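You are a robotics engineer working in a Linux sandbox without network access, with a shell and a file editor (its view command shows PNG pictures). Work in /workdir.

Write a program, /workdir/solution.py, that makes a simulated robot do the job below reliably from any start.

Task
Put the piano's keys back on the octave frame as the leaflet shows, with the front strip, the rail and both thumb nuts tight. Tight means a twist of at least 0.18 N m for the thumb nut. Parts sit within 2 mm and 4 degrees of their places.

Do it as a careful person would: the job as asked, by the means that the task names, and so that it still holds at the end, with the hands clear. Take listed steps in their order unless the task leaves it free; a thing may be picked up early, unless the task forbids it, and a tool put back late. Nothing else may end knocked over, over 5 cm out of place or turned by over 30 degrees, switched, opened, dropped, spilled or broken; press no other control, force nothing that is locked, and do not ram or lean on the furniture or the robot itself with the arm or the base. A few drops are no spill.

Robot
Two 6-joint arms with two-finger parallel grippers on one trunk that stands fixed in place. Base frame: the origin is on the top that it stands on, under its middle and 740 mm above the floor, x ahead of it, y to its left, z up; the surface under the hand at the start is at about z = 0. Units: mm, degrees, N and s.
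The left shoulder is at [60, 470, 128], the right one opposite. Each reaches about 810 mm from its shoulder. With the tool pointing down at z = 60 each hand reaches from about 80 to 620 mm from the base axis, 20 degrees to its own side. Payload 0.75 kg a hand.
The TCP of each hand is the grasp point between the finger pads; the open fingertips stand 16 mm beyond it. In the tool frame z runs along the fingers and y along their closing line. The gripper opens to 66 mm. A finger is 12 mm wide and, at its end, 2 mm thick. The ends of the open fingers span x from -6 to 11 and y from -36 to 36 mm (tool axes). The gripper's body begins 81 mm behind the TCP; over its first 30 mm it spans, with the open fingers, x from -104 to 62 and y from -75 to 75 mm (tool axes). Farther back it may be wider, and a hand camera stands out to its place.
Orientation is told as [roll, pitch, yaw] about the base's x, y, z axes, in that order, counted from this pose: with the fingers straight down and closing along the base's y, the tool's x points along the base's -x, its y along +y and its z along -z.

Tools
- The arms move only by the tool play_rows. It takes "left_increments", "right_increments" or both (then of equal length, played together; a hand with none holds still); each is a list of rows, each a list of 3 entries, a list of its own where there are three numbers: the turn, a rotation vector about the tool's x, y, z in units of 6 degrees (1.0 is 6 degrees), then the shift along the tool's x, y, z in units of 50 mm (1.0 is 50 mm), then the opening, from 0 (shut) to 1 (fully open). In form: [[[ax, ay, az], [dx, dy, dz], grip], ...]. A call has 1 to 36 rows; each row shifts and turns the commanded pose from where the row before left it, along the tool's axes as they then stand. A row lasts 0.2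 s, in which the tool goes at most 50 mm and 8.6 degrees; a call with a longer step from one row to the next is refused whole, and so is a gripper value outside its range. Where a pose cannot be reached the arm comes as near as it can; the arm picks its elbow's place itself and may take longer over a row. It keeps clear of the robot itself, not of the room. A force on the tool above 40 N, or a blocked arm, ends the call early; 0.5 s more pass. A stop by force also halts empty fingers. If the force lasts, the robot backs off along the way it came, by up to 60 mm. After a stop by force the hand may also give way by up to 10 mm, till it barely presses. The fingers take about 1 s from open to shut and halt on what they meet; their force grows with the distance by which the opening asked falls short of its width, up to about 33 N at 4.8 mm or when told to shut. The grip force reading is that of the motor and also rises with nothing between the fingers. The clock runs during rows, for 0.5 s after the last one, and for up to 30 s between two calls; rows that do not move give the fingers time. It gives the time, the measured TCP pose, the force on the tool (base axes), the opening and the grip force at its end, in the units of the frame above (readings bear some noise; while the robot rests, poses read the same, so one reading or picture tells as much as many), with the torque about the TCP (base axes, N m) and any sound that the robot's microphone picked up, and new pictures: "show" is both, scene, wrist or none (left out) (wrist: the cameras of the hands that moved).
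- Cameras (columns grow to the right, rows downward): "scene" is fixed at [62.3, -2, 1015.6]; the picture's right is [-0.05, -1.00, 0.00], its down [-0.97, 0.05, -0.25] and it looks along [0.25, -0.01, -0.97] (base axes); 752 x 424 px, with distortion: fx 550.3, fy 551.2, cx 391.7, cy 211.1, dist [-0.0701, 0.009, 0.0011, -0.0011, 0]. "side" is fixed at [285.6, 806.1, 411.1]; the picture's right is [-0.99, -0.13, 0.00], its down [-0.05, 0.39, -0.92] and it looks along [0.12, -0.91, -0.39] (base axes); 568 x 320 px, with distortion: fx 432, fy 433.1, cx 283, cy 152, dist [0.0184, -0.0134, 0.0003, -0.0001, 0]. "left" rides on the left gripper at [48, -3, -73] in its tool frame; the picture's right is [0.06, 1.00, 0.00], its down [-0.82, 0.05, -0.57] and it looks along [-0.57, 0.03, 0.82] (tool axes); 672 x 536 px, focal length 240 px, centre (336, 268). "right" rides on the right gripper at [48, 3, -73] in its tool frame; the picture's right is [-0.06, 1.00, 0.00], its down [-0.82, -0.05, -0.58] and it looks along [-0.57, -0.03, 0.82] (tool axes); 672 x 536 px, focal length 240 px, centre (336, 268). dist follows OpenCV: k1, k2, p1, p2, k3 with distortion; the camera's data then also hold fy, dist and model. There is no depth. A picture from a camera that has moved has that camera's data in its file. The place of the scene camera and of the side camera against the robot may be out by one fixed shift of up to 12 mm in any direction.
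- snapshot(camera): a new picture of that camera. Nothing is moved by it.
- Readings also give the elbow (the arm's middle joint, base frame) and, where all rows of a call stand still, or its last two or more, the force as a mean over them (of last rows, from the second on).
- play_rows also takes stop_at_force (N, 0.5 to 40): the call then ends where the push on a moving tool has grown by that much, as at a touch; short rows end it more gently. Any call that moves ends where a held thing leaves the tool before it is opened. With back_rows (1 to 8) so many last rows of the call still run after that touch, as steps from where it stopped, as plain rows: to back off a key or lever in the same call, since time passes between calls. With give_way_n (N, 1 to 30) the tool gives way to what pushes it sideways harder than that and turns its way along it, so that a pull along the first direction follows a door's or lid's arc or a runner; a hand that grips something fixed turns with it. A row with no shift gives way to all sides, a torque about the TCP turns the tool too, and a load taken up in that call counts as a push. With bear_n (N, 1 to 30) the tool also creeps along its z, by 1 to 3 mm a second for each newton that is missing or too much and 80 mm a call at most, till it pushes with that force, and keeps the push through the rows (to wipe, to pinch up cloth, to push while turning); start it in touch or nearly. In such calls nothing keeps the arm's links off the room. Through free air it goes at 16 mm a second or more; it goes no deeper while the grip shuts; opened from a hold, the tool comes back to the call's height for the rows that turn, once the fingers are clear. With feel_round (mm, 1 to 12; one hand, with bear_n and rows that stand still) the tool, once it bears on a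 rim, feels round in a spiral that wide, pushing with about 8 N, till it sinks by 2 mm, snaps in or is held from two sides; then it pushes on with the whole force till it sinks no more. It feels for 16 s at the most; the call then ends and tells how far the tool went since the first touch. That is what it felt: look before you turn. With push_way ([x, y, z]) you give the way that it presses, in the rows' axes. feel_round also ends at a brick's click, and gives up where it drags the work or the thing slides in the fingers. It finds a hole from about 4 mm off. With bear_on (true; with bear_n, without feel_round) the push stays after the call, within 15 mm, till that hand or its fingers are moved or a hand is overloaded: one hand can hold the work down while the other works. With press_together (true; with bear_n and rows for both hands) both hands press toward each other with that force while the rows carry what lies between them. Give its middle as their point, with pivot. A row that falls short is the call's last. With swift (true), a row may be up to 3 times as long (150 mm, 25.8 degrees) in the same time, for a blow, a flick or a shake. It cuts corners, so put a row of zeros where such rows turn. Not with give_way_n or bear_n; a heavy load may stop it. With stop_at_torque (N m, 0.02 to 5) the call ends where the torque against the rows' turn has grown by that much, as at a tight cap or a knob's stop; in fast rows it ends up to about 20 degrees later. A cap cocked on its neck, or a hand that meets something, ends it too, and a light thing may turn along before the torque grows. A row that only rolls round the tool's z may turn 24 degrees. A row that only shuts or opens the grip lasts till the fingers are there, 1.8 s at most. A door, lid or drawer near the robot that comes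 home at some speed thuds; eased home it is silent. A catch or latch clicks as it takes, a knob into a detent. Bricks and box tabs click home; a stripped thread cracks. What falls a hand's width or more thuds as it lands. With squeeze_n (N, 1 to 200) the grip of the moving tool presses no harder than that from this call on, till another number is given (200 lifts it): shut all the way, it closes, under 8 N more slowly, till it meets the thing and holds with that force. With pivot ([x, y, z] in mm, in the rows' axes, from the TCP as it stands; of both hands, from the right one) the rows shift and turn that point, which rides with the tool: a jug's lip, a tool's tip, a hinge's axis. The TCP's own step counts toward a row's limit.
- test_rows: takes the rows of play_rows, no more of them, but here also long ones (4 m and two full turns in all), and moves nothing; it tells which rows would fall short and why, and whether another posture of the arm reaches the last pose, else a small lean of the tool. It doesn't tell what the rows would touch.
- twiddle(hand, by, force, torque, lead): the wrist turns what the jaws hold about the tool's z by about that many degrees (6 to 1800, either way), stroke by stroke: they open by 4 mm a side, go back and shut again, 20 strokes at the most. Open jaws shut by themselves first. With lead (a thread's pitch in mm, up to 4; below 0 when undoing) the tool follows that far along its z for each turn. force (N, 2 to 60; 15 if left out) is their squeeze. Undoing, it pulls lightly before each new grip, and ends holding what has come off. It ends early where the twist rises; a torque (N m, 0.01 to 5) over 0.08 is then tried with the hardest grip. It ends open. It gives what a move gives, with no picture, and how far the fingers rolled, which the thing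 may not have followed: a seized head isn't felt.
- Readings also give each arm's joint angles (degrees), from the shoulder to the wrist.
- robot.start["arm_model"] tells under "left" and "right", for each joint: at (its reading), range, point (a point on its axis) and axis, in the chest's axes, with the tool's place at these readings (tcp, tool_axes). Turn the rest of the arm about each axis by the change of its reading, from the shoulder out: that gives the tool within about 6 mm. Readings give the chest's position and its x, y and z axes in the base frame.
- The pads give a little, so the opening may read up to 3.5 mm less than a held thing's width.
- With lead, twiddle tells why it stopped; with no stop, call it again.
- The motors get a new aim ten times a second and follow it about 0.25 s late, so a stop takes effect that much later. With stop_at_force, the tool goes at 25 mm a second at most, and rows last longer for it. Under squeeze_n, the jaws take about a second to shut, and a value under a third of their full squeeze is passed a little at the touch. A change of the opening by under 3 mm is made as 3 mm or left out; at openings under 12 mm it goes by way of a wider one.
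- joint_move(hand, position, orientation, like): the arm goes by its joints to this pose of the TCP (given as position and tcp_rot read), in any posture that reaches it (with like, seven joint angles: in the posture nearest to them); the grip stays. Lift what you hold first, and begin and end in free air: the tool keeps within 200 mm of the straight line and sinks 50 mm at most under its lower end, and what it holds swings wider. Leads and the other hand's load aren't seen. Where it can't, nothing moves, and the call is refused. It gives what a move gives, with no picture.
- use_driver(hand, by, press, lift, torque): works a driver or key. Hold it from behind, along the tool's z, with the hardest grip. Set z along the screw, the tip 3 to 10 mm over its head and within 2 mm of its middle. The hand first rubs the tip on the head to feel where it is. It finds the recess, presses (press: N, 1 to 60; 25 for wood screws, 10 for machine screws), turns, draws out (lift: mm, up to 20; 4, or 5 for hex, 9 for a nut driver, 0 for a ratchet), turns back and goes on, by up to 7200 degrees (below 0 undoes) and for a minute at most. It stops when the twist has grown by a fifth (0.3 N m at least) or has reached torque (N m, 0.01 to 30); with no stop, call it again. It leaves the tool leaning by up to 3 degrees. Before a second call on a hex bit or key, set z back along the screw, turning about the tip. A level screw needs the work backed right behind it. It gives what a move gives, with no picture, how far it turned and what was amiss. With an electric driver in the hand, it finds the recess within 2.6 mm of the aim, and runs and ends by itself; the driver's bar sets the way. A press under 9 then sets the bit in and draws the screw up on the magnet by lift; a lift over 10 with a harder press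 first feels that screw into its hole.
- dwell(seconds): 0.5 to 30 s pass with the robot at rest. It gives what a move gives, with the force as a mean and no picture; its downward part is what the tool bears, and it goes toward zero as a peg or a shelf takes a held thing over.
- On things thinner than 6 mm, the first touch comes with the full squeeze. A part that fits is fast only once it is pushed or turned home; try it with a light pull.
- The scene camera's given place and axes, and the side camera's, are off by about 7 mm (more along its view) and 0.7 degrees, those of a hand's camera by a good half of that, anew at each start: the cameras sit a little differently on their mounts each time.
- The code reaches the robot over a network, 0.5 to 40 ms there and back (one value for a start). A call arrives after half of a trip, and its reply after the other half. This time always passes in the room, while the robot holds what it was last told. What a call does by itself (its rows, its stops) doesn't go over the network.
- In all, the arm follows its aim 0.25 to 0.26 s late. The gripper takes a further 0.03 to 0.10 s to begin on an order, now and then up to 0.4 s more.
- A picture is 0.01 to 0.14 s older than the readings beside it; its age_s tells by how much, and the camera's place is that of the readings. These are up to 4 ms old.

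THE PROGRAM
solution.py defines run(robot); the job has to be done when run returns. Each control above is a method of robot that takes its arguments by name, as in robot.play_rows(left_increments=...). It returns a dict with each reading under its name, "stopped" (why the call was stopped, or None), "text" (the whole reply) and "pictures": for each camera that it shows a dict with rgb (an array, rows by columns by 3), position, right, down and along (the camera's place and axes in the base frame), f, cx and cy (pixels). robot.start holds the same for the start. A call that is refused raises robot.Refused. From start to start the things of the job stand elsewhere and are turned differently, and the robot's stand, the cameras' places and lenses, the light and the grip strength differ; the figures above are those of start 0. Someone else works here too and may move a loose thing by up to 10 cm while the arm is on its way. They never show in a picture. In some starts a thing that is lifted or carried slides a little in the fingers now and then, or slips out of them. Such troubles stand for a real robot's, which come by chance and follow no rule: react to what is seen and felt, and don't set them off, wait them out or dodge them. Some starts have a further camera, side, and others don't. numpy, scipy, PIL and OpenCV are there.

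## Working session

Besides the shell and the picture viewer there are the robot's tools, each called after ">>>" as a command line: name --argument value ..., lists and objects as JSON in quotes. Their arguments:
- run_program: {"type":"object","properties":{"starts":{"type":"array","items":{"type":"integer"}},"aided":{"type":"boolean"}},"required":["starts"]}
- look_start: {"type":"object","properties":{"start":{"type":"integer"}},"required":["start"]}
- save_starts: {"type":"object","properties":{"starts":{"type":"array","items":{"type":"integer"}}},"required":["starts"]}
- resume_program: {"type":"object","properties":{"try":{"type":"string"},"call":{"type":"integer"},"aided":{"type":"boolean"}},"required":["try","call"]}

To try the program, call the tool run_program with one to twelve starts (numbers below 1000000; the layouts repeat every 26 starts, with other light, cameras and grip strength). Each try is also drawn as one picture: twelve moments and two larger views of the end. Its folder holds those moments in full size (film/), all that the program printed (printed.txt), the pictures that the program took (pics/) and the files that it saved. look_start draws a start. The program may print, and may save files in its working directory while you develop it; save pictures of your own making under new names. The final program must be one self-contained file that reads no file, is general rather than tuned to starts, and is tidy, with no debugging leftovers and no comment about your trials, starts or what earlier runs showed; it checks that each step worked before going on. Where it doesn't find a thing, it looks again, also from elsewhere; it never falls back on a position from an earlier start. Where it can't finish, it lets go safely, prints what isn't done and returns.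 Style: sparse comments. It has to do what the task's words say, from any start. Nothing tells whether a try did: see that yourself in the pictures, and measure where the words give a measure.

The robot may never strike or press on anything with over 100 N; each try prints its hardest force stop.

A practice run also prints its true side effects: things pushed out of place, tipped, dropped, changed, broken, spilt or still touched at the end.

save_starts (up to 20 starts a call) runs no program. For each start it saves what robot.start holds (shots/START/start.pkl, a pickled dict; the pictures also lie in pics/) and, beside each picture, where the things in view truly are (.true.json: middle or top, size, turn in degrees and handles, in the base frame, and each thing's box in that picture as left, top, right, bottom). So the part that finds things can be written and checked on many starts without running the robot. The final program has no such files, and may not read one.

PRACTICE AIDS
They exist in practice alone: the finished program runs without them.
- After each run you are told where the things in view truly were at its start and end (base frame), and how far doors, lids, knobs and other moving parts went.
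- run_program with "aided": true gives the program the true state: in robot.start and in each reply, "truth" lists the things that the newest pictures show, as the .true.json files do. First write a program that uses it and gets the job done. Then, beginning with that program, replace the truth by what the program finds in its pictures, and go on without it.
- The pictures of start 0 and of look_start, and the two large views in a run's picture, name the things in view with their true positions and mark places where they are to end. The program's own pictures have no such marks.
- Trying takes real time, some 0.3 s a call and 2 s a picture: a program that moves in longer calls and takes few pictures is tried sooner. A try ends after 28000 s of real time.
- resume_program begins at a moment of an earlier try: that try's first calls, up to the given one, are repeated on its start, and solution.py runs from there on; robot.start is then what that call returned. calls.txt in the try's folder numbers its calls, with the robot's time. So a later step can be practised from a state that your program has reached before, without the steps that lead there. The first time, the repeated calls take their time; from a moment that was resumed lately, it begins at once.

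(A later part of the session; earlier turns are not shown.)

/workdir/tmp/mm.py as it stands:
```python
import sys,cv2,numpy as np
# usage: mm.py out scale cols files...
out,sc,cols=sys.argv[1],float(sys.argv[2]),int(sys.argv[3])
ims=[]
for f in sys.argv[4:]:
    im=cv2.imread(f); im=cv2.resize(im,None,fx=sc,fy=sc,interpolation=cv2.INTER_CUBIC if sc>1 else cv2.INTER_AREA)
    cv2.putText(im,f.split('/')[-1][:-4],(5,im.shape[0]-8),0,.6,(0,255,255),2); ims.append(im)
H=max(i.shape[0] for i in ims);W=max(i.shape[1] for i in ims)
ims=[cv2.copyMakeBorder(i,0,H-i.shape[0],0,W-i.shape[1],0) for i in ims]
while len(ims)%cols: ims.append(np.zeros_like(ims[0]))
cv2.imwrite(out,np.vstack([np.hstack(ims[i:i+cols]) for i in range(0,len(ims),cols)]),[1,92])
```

>>> run_program --starts '[1,2,5,9,11,12,13,17]' --aided true

```text
start 1: the program ran to its end; ended at 11 s after 5 calls; force stops 0; side effects: none; picture: runs/011_start1/film.png
truly, at the start (base frame, mm): octave frame middle [302.0, -30.0, 48.0], turned -93.0 degrees; red-dot key middle [338.0, 284.0, 22.0], turned -93.0 degrees; black piano key middle [307.0, -288.0, 28.0], turned -93.0 degrees; orange-dot key middle [311.0, -190.0, 22.0], turned -93.0 degrees; black piano key middle [304.0, -330.0, 28.0], turned -93.0 degrees; yellow-dot key middle [332.0, 184.0, 22.0], turned -93.0 degrees; green-dot key middle [309.0, -240.0, 22.0], turned -93.0 degrees; black piano key middle [302.0, -372.0, 28.0], turned -93.0 degrees; blue-dot key middle [341.0, 334.0, 22.0], turned -93.0 degrees; black piano key middle [426.0, -281.0, 28.0], turned -3.0 degrees; purple-dot key middle [330.0, 134.0, 22.0], turned -93.0 degrees; black piano key middle [468.0, -283.0, 28.0], turned -3.0 degrees; pink-dot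 key middle [335.0, 234.0, 22.0], turned -93.0 degrees; front strip middle [485.0, 226.0, 25.0], turned -93.0 degrees; key rail middle [470.0, -39.0, 19.0], turned -93.0 degrees; thumb nut middle [212.0, 276.0, 21.0], turned -93.0 degrees
truly, at the end (base frame, mm): octave frame middle [302.0, -30.0, 48.0], turned -93.0 degrees; red-dot key middle [338.0, 284.0, 22.0], turned -93.0 degrees; black piano key middle [307.0, -288.0, 28.0], turned -93.0 degrees; orange-dot key middle [311.0, -190.0, 22.0], turned -93.0 degrees; black piano key middle [304.0, -330.0, 28.0], turned -93.0 degrees; yellow-dot key middle [332.0, 184.0, 22.0], turned -93.0 degrees; green-dot key middle [309.0, -240.0, 22.0], turned -93.0 degrees; black piano key middle [302.0, -372.0, 28.0], turned -93.0 degrees; blue-dot key middle [341.0, 334.0, 22.0], turned -93.0 degrees; black piano key middle [426.0, -281.0, 28.0], turned -3.0 degrees; purple-dot key middle [330.0, 134.0, 22.0], turned -93.0 degrees; black piano key middle [468.0, -283.0, 28.0], turned -3.0 degrees; pink-dot key middle [335.0, 234.0, 22.0], turned -93.0 degrees; front strip middle [485.0, 226.0, 25.0], turned -93.0 degrees; key rail middle [470.0, -39.0, 19.0], turned -93.0 degrees; thumb nut middle [212.0, 276.0, 21.0], turned -93.0 degrees
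2.8 None []
4.9 None []
7.0 None []
9.0 None []
10.9 None []

start 2: the program ran to its end; ended at 11 s after 5 calls; force stops 0; side effects: none; picture: runs/011_start2/film.png
truly, at the start (base frame, mm): octave frame middle [303.0, -20.0, 48.0], turned -91.0 degrees; red-dot key middle [327.0, 294.0, 22.0], turned -91.0 degrees; black piano key middle [318.0, -278.0, 28.0], turned -91.0 degrees; orange-dot key middle [318.0, -180.0, 22.0], turned -91.0 degrees; black piano key middle [317.0, -320.0, 28.0], turned -91.0 degrees; yellow-dot key middle [326.0, 194.0, 22.0], turned -91.0 degrees; green-dot key middle [317.0, -230.0, 22.0], turned -91.0 degrees; black piano key middle [316.0, -362.0, 28.0], turned -91.0 degrees; blue-dot key middle [328.0, 344.0, 22.0], turned -91.0 degrees; black piano key middle [437.0, -267.0, 28.0], turned -1.0 degrees; purple-dot key middle [325.0, 144.0, 22.0], turned -91.0 degrees; black piano key middle [479.0, -268.0, 28.0], turned -1.0 degrees; pink-dot key middle [326.0, 244.0, 22.0], turned -91.0 degrees; front strip middle [476.0, 242.0, 25.0], turned -91.0 degrees; key rail middle [471.0, -23.0, 19.0], turned -91.0 degrees; thumb nut middle [202.0, 282.0, 21.0], turned -91.0 degrees
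truly, at the end (base frame, mm): octave frame middle [303.0, -20.0, 48.0], turned -91.0 degrees; red-dot key middle [327.0, 294.0, 22.0], turned -91.0 degrees; black piano key middle [318.0, -278.0, 28.0], turned -91.0 degrees; orange-dot key middle [318.0, -180.0, 22.0], turned -91.0 degrees; black piano key middle [317.0, -320.0, 28.0], turned -91.0 degrees; yellow-dot key middle [326.0, 194.0, 22.0], turned -91.0 degrees; green-dot key middle [317.0, -230.0, 22.0], turned -91.0 degrees; black piano key middle [316.0, -362.0, 28.0], turned -91.0 degrees; blue-dot key middle [328.0, 344.0, 22.0], turned -91.0 degrees; black piano key middle [437.0, -267.0, 28.0], turned -1.0 degrees; purple-dot key middle [325.0, 144.0, 22.0], turned -91.0 degrees; black piano key middle [479.0, -268.0, 28.0], turned -1.0 degrees; pink-dot key middle [326.0, 244.0, 22.0], turned -91.0 degrees; front strip middle [476.0, 242.0, 25.0], turned -91.0 degrees; key rail middle [471.0, -23.0, 19.0], turned -91.0 degrees; thumb nut middle [202.0, 282.0, 21.0], turned -91.0 degrees
2.8 None []
4.9 None []
7.0 None []
9.0 None []
10.9 None []

start 5: the program ran to its end; ended at 11 s after 5 calls; force stops 0; side effects: none; picture: runs/011_start5/film.png
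truly, at the start (base frame, mm): octave frame middle [299.0, -1.0, 48.0], turned -94.0 degrees; red-dot key middle [339.0, 312.0, 22.0], turned -94.0 degrees; black piano key middle [301.0, -260.0, 28.0], turned -94.0 degrees; orange-dot key middle [307.0, -162.0, 22.0], turned -94.0 degrees; black piano key middle [298.0, -302.0, 28.0], turned -94.0 degrees; yellow-dot key middle [332.0, 212.0, 22.0], turned -94.0 degrees; green-dot key middle [303.0, -212.0, 22.0], turned -94.0 degrees; black piano key middle [295.0, -344.0, 28.0], turned -94.0 degrees; blue-dot key middle [342.0, 362.0, 22.0], turned -94.0 degrees; black piano key middle [421.0, -254.0, 28.0], turned -4.0 degrees; purple-dot key middle [329.0, 162.0, 22.0], turned -94.0 degrees; black piano key middle [463.0, -257.0, 28.0], turned -4.0 degrees; pink-dot key middle [335.0, 262.0, 22.0], turned -94.0 degrees; front strip middle [485.0, 252.0, 25.0], turned -94.0 degrees; key rail middle [467.0, -13.0, 19.0], turned -94.0 degrees; thumb nut middle [213.0, 305.0, 21.0], turned -94.0 degrees
truly, at the end (base frame, mm): octave frame middle [299.0, -1.0, 48.0], turned -94.0 degrees; red-dot key middle [339.0, 312.0, 22.0], turned -94.0 degrees; black piano key middle [301.0, -260.0, 28.0], turned -94.0 degrees; orange-dot key middle [307.0, -162.0, 22.0], turned -94.0 degrees; black piano key middle [298.0, -302.0, 28.0], turned -94.0 degrees; yellow-dot key middle [332.0, 212.0, 22.0], turned -94.0 degrees; green-dot key middle [303.0, -212.0, 22.0], turned -94.0 degrees; black piano key middle [295.0, -344.0, 28.0], turned -94.0 degrees; blue-dot key middle [342.0, 362.0, 22.0], turned -94.0 degrees; black piano key middle [421.0, -254.0, 28.0], turned -4.0 degrees; purple-dot key middle [329.0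, 162.0, 22.0], turned -94.0 degrees; black piano key middle [463.0, -257.0, 28.0], turned -4.0 degrees; pink-dot key middle [335.0, 262.0, 22.0], turned -94.0 degrees; front strip middle [485.0, 252.0, 25.0], turned -94.0 degrees; key rail middle [467.0, -13.0, 19.0], turned -94.0 degrees; thumb nut middle [213.0, 305.0, 21.0], turned -94.0 degrees
2.8 None []
5.1 None []
7.3 None []
9.2 None []
11.2 None []

start 9: the program ran to its end; ended at 11 s after 5 calls; force stops 0; side effects: none; picture: runs/011_start9/film.png
truly, at the start (base frame, mm): octave frame middle [301.0, -18.0, 48.0], turned -93.0 degrees; red-dot key middle [332.0, 296.0, 22.0], turned -93.0 degrees; black piano key middle [308.0, -277.0, 28.0], turned -92.0 degrees; orange-dot key middle [312.0, -179.0, 22.0], turned -93.0 degrees; black piano key middle [306.0, -319.0, 28.0], turned -92.0 degrees; yellow-dot key middle [328.0, 196.0, 22.0], turned -93.0 degrees; green-dot key middle [309.0, -229.0, 22.0], turned -93.0 degrees; black piano key middle [305.0, -361.0, 28.0], turned -92.0 degrees; blue-dot key middle [334.0, 346.0, 22.0], turned -93.0 degrees; black piano key middle [428.0, -268.0, 28.0], turned -2.0 degrees; purple-dot key middle [326.0, 146.0, 22.0], turned -93.0 degrees; black piano key middle [470.0, -270.0, 28.0], turned -2.0 degrees; pink-dot key middle [330.0, 246.0, 22.0], turned -93.0 degrees; front strip middle [480.0, 239.0, 25.0], turned -93.0 degrees; key rail middle [468.0, -26.0, 19.0], turned -93.0 degrees; thumb nut middle [207.0, 286.0, 21.0], turned -93.0 degrees
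truly, at the end (base frame, mm): octave frame middle [301.0, -18.0, 48.0], turned -93.0 degrees; red-dot key middle [332.0, 296.0, 22.0], turned -93.0 degrees; black piano key middle [308.0, -277.0, 28.0], turned -92.0 degrees; orange-dot key middle [312.0, -179.0, 22.0], turned -93.0 degrees; black piano key middle [306.0, -319.0, 28.0], turned -92.0 degrees; yellow-dot key middle [328.0, 196.0, 22.0], turned -93.0 degrees; green-dot key middle [309.0, -229.0, 22.0], turned -93.0 degrees; black piano key middle [305.0, -361.0, 28.0], turned -92.0 degrees; blue-dot key middle [334.0, 346.0, 22.0], turned -93.0 degrees; black piano key middle [428.0, -268.0, 28.0], turned -2.0 degrees; purple-dot key middle [326.0, 146.0, 22.0], turned -93.0 degrees; black piano key middle [470.0, -270.0, 28.0], turned -2.0 degrees; pink-dot key middle [330.0, 246.0, 22.0], turned -93.0 degrees; front strip middle [480.0, 239.0, 25.0], turned -93.0 degrees; key rail middle [468.0, -26.0, 19.0], turned -93.0 degrees; thumb nut middle [207.0, 286.0, 21.0], turned -93.0 degrees
2.8 None []
5.1 None []
7.3 None []
9.2 None []
11.2 None []

start 11: the program ran to its end; ended at 11 s after 5 calls; force stops 0; side effects: none; picture: runs/011_start11/film.png
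truly, at the start (base frame, mm): octave frame middle [288.0, -24.0, 48.0], turned -89.0 degrees; red-dot key middle [301.0, 291.0, 22.0], turned -89.0 degrees; black piano key middle [312.0, -282.0, 28.0], turned -89.0 degrees; orange-dot key middle [309.0, -184.0, 22.0], turned -89.0 degrees; black piano key middle [312.0, -324.0, 28.0], turned -89.0 degrees; yellow-dot key middle [302.0, 191.0, 22.0], turned -89.0 degrees; green-dot key middle [310.0, -234.0, 22.0], turned -89.0 degrees; black piano key middle [313.0, -366.0, 28.0], turned -89.0 degrees; blue-dot key middle [300.0, 341.0, 22.0], turned -89.0 degrees; black piano key middle [430.0, -266.0, 28.0], turned 1.0 degrees; purple-dot key middle [303.0, 141.0, 22.0], turned -89.0 degrees; black piano key middle [472.0, -265.0, 28.0], turned 1.0 degrees; pink-dot key middle [302.0, 241.0, 22.0], turned -89.0 degrees; front strip middle [452.0, 243.0, 25.0], turned -89.0 degrees; key rail middle [456.0, -22.0, 19.0], turned -89.0 degrees; thumb nut middle [176.0, 274.0, 21.0], turned -89.0 degrees
truly, at the end (base frame, mm): octave frame middle [288.0, -24.0, 48.0], turned -89.0 degrees; red-dot key middle [301.0, 291.0, 22.0], turned -89.0 degrees; black piano key middle [312.0, -282.0, 28.0], turned -89.0 degrees; orange-dot key middle [309.0, -184.0, 22.0], turned -89.0 degrees; black piano key middle [312.0, -324.0, 28.0], turned -89.0 degrees; yellow-dot key middle [302.0, 191.0, 22.0], turned -89.0 degrees; green-dot key middle [310.0, -234.0, 22.0], turned -89.0 degrees; black piano key middle [313.0, -366.0, 28.0], turned -89.0 degrees; blue-dot key middle [300.0, 341.0, 22.0], turned -89.0 degrees; black piano key middle [430.0, -266.0, 28.0], turned 1.0 degrees; purple-dot key middle [303.0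, 141.0, 22.0], turned -89.0 degrees; black piano key middle [472.0, -265.0, 28.0], turned 1.0 degrees; pink-dot key middle [302.0, 241.0, 22.0], turned -89.0 degrees; front strip middle [452.0, 243.0, 25.0], turned -89.0 degrees; key rail middle [456.0, -22.0, 19.0], turned -89.0 degrees; thumb nut middle [176.0, 274.0, 21.0], turned -89.0 degrees
2.8 None []
4.9 None []
7.0 None []
8.9 None []
10.9 None []

start 12: the program ran to its end; ended at 11 s after 5 calls; force stops 0; side effects: none; picture: runs/011_start12/film.png
truly, at the start (base frame, mm): octave frame middle [298.0, -1.0, 48.0], turned -92.0 degrees; red-dot key middle [327.0, 313.0, 22.0], turned -92.0 degrees; black piano key middle [309.0, -260.0, 28.0], turned -92.0 degrees; orange-dot key middle [311.0, -162.0, 22.0], turned -92.0 degrees; black piano key middle [307.0, -302.0, 28.0], turned -92.0 degrees; yellow-dot key middle [324.0, 213.0, 22.0], turned -92.0 degrees; green-dot key middle [309.0, -212.0, 22.0], turned -92.0 degrees; black piano key middle [306.0, -344.0, 28.0], turned -92.0 degrees; blue-dot key middle [333.0, 382.0, 22.0], turned -78.0 degrees; black piano key middle [428.0, -250.0, 28.0], turned -2.0 degrees; purple-dot key middle [322.0, 163.0, 22.0], turned -92.0 degrees; black piano key middle [470.0, -251.0, 28.0], turned -2.0 degrees; pink-dot key middle [325.0, 263.0, 22.0], turned -92.0 degrees; front strip middle [475.0, 258.0, 25.0], turned -92.0 degrees; key rail middle [466.0, -7.0, 19.0], turned -92.0 degrees; thumb nut middle [201.0, 302.0, 21.0], turned -92.0 degrees
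truly, at the end (base frame, mm): octave frame middle [298.0, -1.0, 48.0], turned -92.0 degrees; red-dot key middle [327.0, 313.0, 22.0], turned -92.0 degrees; black piano key middle [309.0, -260.0, 28.0], turned -92.0 degrees; orange-dot key middle [311.0, -162.0, 22.0], turned -92.0 degrees; black piano key middle [307.0, -302.0, 28.0], turned -92.0 degrees; yellow-dot key middle [324.0, 213.0, 22.0], turned -92.0 degrees; green-dot key middle [309.0, -212.0, 22.0], turned -92.0 degrees; black piano key middle [306.0, -344.0, 28.0], turned -92.0 degrees; blue-dot key middle [333.0, 382.0, 22.0], turned -78.0 degrees; black piano key middle [428.0, -250.0, 28.0], turned -2.0 degrees; purple-dot key middle [322.0, 163.0, 22.0], turned -92.0 degrees; black piano key middle [470.0, -251.0, 28.0], turned -2.0 degrees; pink-dot key middle [325.0, 263.0, 22.0], turned -92.0 degrees; front strip middle [475.0, 258.0, 25.0], turned -92.0 degrees; key rail middle [466.0, -7.0, 19.0], turned -92.0 degrees; thumb nut middle [201.0, 302.0, 21.0], turned -92.0 degrees
2.8 None []
5.3 None []
7.5 None []
9.4 None []
11.4 None []

start 13: the program ran to its end; ended at 11 s after 5 calls; force stops 0; side effects: none; picture: runs/011_start13/film.png
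truly, at the start (base frame, mm): octave frame middle [266.0, 24.0, 48.0], turned -96.0 degrees; red-dot key middle [316.0, 336.0, 22.0], turned -96.0 degrees; black piano key middle [259.0, -235.0, 28.0], turned -96.0 degrees; orange-dot key middle [268.0, -137.0, 22.0], turned -96.0 degrees; black piano key middle [255.0, -276.0, 28.0], turned -96.0 degrees; yellow-dot key middle [306.0, 236.0, 22.0], turned -96.0 degrees; green-dot key middle [263.0, -187.0, 22.0], turned -96.0 degrees; black piano key middle [251.0, -318.0, 28.0], turned -96.0 degrees; blue-dot key middle [321.0, 385.0, 22.0], turned -96.0 degrees; black piano key middle [379.0, -233.0, 28.0], turned -6.0 degrees; purple-dot key middle [301.0, 186.0, 22.0], turned -96.0 degrees; black piano key middle [421.0, -237.0, 28.0], turned -6.0 degrees; pink-dot key middle [311.0, 286.0, 22.0], turned -96.0 degrees; front strip middle [460.0, 271.0, 25.0], turned -96.0 degrees; key rail middle [433.0, 7.0, 19.0], turned -96.0 degrees; thumb nut middle [190.0, 333.0, 21.0], turned -96.0 degrees
truly, at the end (base frame, mm): octave frame middle [266.0, 24.0, 48.0], turned -96.0 degrees; red-dot key middle [316.0, 336.0, 22.0], turned -96.0 degrees; black piano key middle [259.0, -235.0, 28.0], turned -96.0 degrees; orange-dot key middle [268.0, -137.0, 22.0], turned -96.0 degrees; black piano key middle [255.0, -276.0, 28.0], turned -96.0 degrees; yellow-dot key middle [306.0, 236.0, 22.0], turned -96.0 degrees; green-dot key middle [263.0, -187.0, 22.0], turned -96.0 degrees; black piano key middle [251.0, -318.0, 28.0], turned -96.0 degrees; blue-dot key middle [321.0, 385.0, 22.0], turned -96.0 degrees; black piano key middle [379.0, -233.0, 28.0], turned -6.0 degrees; purple-dot key middle [301.0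, 186.0, 22.0], turned -96.0 degrees; black piano key middle [421.0, -237.0, 28.0], turned -6.0 degrees; pink-dot key middle [311.0, 286.0, 22.0], turned -96.0 degrees; front strip middle [460.0, 271.0, 25.0], turned -96.0 degrees; key rail middle [433.0, 7.0, 19.0], turned -96.0 degrees; thumb nut middle [190.0, 333.0, 21.0], turned -96.0 degrees
2.8 None []
5.0 None []
7.1 None []
9.1 None []
11.1 None []

start 17: the program ran to its end; ended at 11 s after 5 calls; force stops 0; side effects: none; picture: runs/011_start17/film.png
truly, at the start (base frame, mm): octave frame middle [287.0, -19.0, 48.0], turned -89.0 degrees; red-dot key middle [301.0, 296.0, 22.0], turned -89.0 degrees; black piano key middle [310.0, -277.0, 28.0], turned -89.0 degrees; orange-dot key middle [308.0, -179.0, 22.0], turned -89.0 degrees; black piano key middle [311.0, -319.0, 28.0], turned -89.0 degrees; yellow-dot key middle [302.0, 196.0, 22.0], turned -89.0 degrees; green-dot key middle [309.0, -229.0, 22.0], turned -89.0 degrees; black piano key middle [312.0, -361.0, 28.0], turned -89.0 degrees; blue-dot key middle [300.0, 346.0, 22.0], turned -89.0 degrees; black piano key middle [429.0, -261.0, 28.0], turned 1.0 degrees; purple-dot key middle [303.0, 146.0, 22.0], turned -89.0 degrees; black piano key middle [471.0, -260.0, 28.0], turned 1.0 degrees; pink-dot key middle [301.0, 246.0, 22.0], turned -89.0 degrees; front strip middle [468.0, 247.0, 25.0], turned 91.0 degrees; key rail middle [455.0, -16.0, 19.0], turned -89.0 degrees; thumb nut middle [176.0, 279.0, 21.0], turned -89.0 degrees
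truly, at the end (base frame, mm): octave frame middle [287.0, -19.0, 48.0], turned -89.0 degrees; red-dot key middle [301.0, 296.0, 22.0], turned -89.0 degrees; black piano key middle [310.0, -277.0, 28.0], turned -89.0 degrees; orange-dot key middle [308.0, -179.0, 22.0], turned -89.0 degrees; black piano key middle [311.0, -319.0, 28.0], turned -89.0 degrees; yellow-dot key middle [302.0, 196.0, 22.0], turned -89.0 degrees; green-dot key middle [309.0, -229.0, 22.0], turned -89.0 degrees; black piano key middle [312.0, -361.0, 28.0], turned -89.0 degrees; blue-dot key middle [300.0, 346.0, 22.0], turned -89.0 degrees; black piano key middle [429.0, -261.0, 28.0], turned 1.0 degrees; purple-dot key middle [303.0, 146.0, 22.0], turned -89.0 degrees; black piano key middle [471.0, -260.0, 28.0], turned 1.0 degrees; pink-dot key middle [301.0, 246.0, 22.0], turned -89.0 degrees; front strip middle [468.0, 247.0, 25.0], turned 91.0 degrees; key rail middle [455.0, -16.0, 19.0], turned -89.0 degrees; thumb nut middle [176.0, 279.0, 21.0], turned -89.0 degrees
2.8 None []
5.1 None []
7.3 None []
9.2 None []
11.2 None []
```

```bash
cd /workdir; ls -l --time-style=full-iso runs/01[1-9]*/log.pkl | cut -c30-
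```

```text
1062 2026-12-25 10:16:16.128208076 +0000 runs/011_start1/log.pkl
1064 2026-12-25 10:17:01.964210267 +0000 runs/011_start11/log.pkl
1053 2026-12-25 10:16:17.580208145 +0000 runs/011_start12/log.pkl
1053 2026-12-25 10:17:02.232210280 +0000 runs/011_start13/log.pkl
1066 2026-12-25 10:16:17.316208133 +0000 runs/011_start17/log.pkl
1069 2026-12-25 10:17:03.112210322 +0000 runs/011_start2/log.pkl
1057 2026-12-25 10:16:21.876208351 +0000 runs/011_start5/log.pkl
1069 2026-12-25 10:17:02.656210300 +0000 runs/011_start9/log.pkl
```

```bash
cd /workdir
ls runs/011_start13/pics | grep png | tr '\n' ' '; python tmp/mm.py tmp/a.jpg 0.6 4 runs/011_start13/pics/00{1,4,5}_{left,right}.png runs/011_start9/pics/00{1,4}_left.png
```

```text
000_left.png 000_right.png 000_scene.png 000_side.png 001_left.png 001_right.png 002_left.png 002_right.png 003_left.png 003_right.png 005_left.png 005_right.png 006_left.png 006_right.png [ WARN:0@0.036] global loadsave.cpp:275 findDecoder imread_('runs/011_start13/pics/004_left.png'): can't open/read file: check file path/integrity
Traceback (most recent call last):
  File "/workdir/tmp/mm.py", line 6, in <module>
    im=cv2.imread(f); im=cv2.resize(im,None,fx=sc,fy=sc,interpolation=cv2.INTER_CUBIC if sc>1 else cv2.INTER_AREA)
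                         ~~~~~~~~~~^^^^^^^^^^^^^^^^^^^^^^^^^^^^^^^^^^^^^^^^^^^^^^^^^^^^^^^^^^^^^^^^^^^^^^^^^^^^^^^
cv2.error: OpenCV(4.12.0) /io/opencv/modules/imgproc/src/resize.cpp:4208: error: (-215:Assertion failed) !ssize.empty() in function 'resize'
```

View /workdir/tmp/a.jpg

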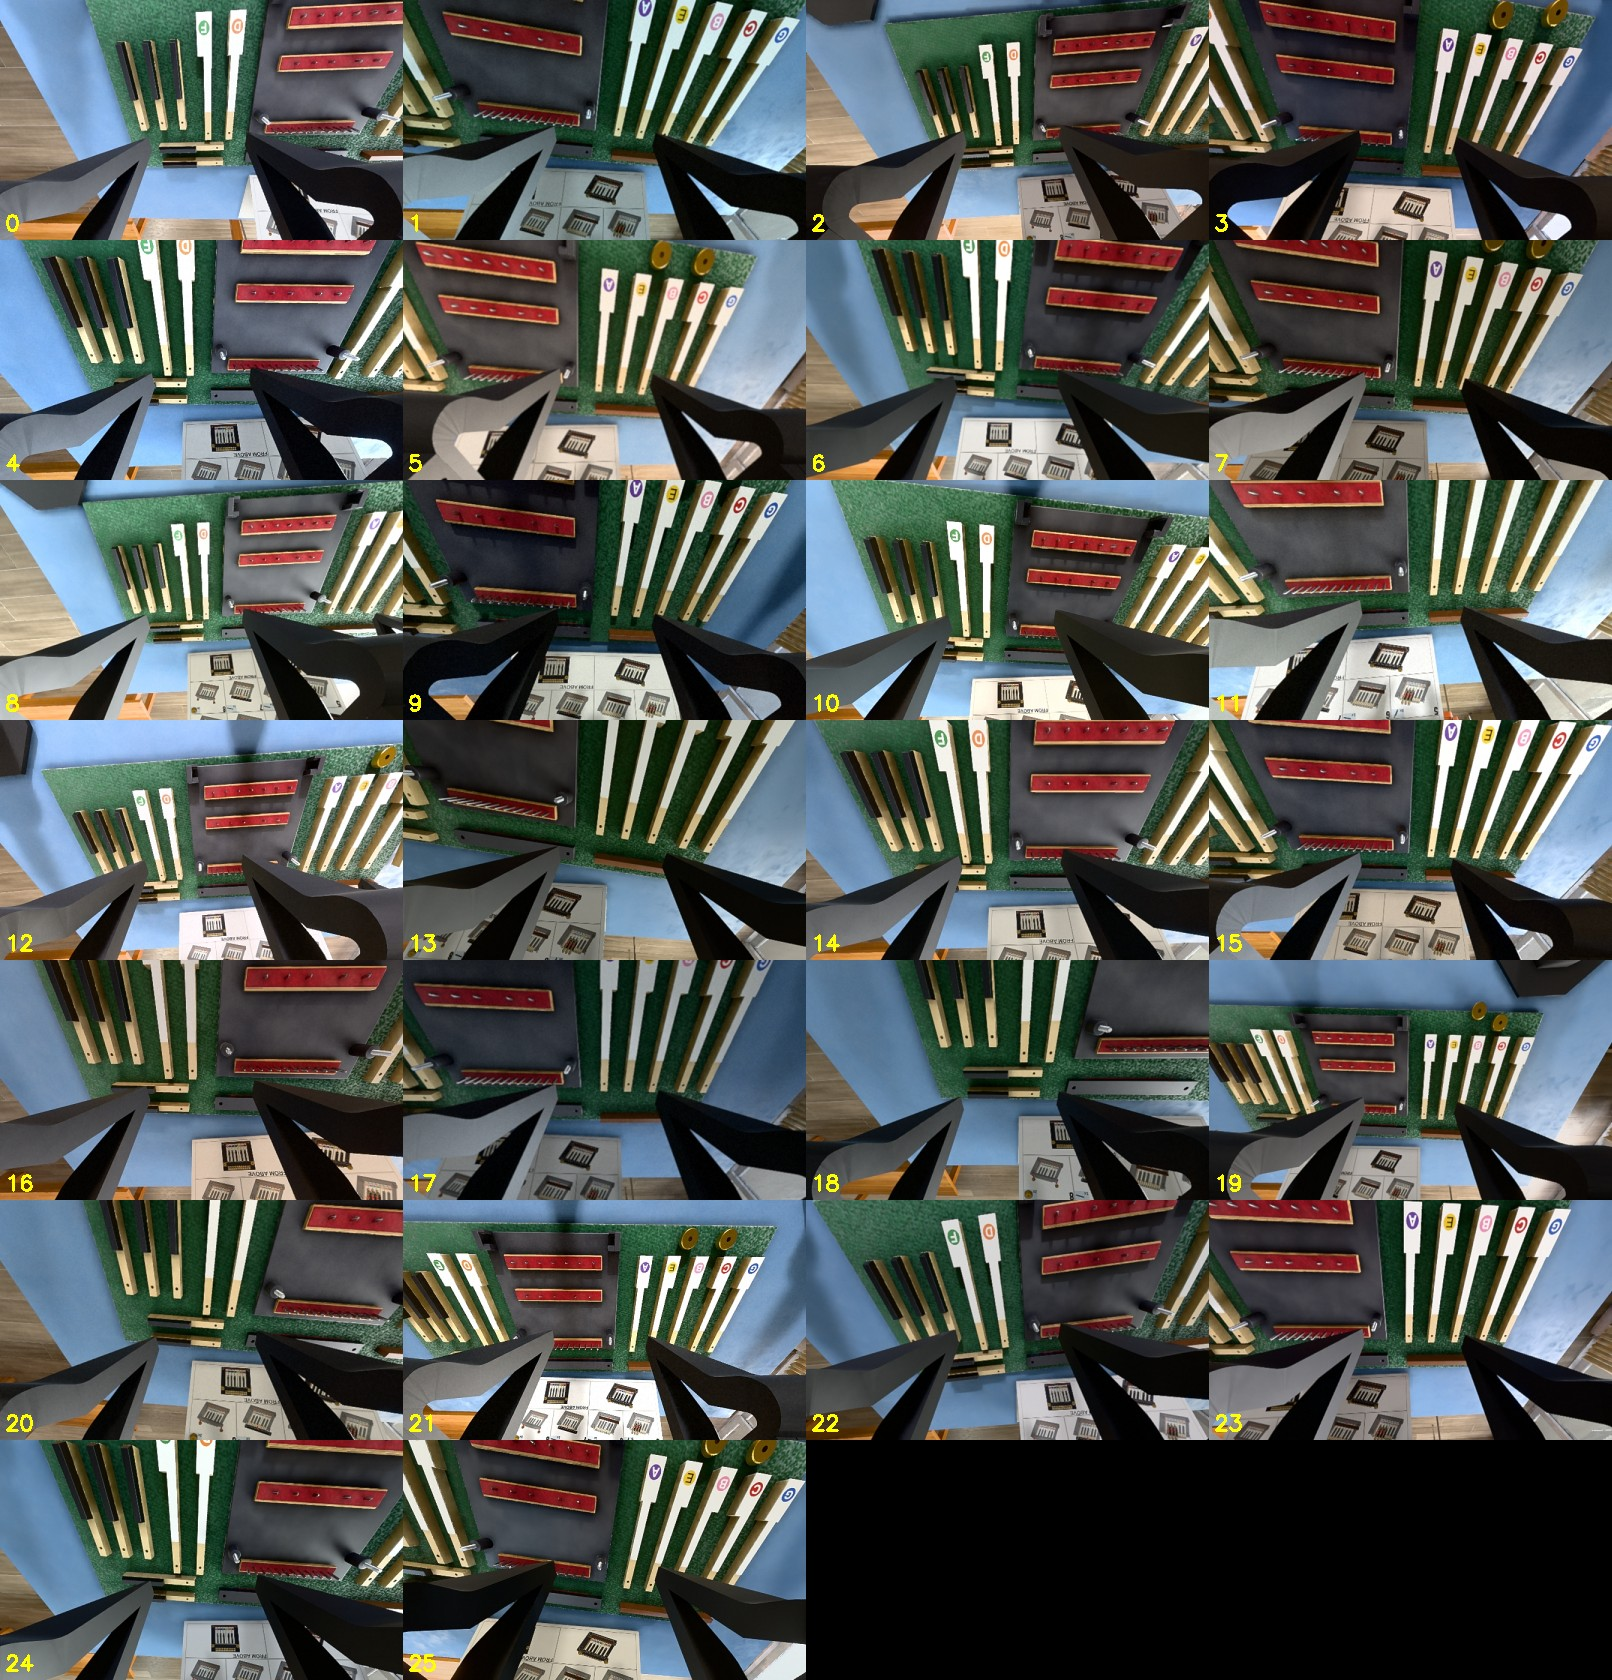

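```bash
cd /workdir; python tmp/mm.py tmp/a.jpg 0.58 4 runs/011_start13/pics/00{1,5,6}_{left,right}.png runs/011_start9/pics/00{1,5}_left.png && echo ok
```

```text
ok
```

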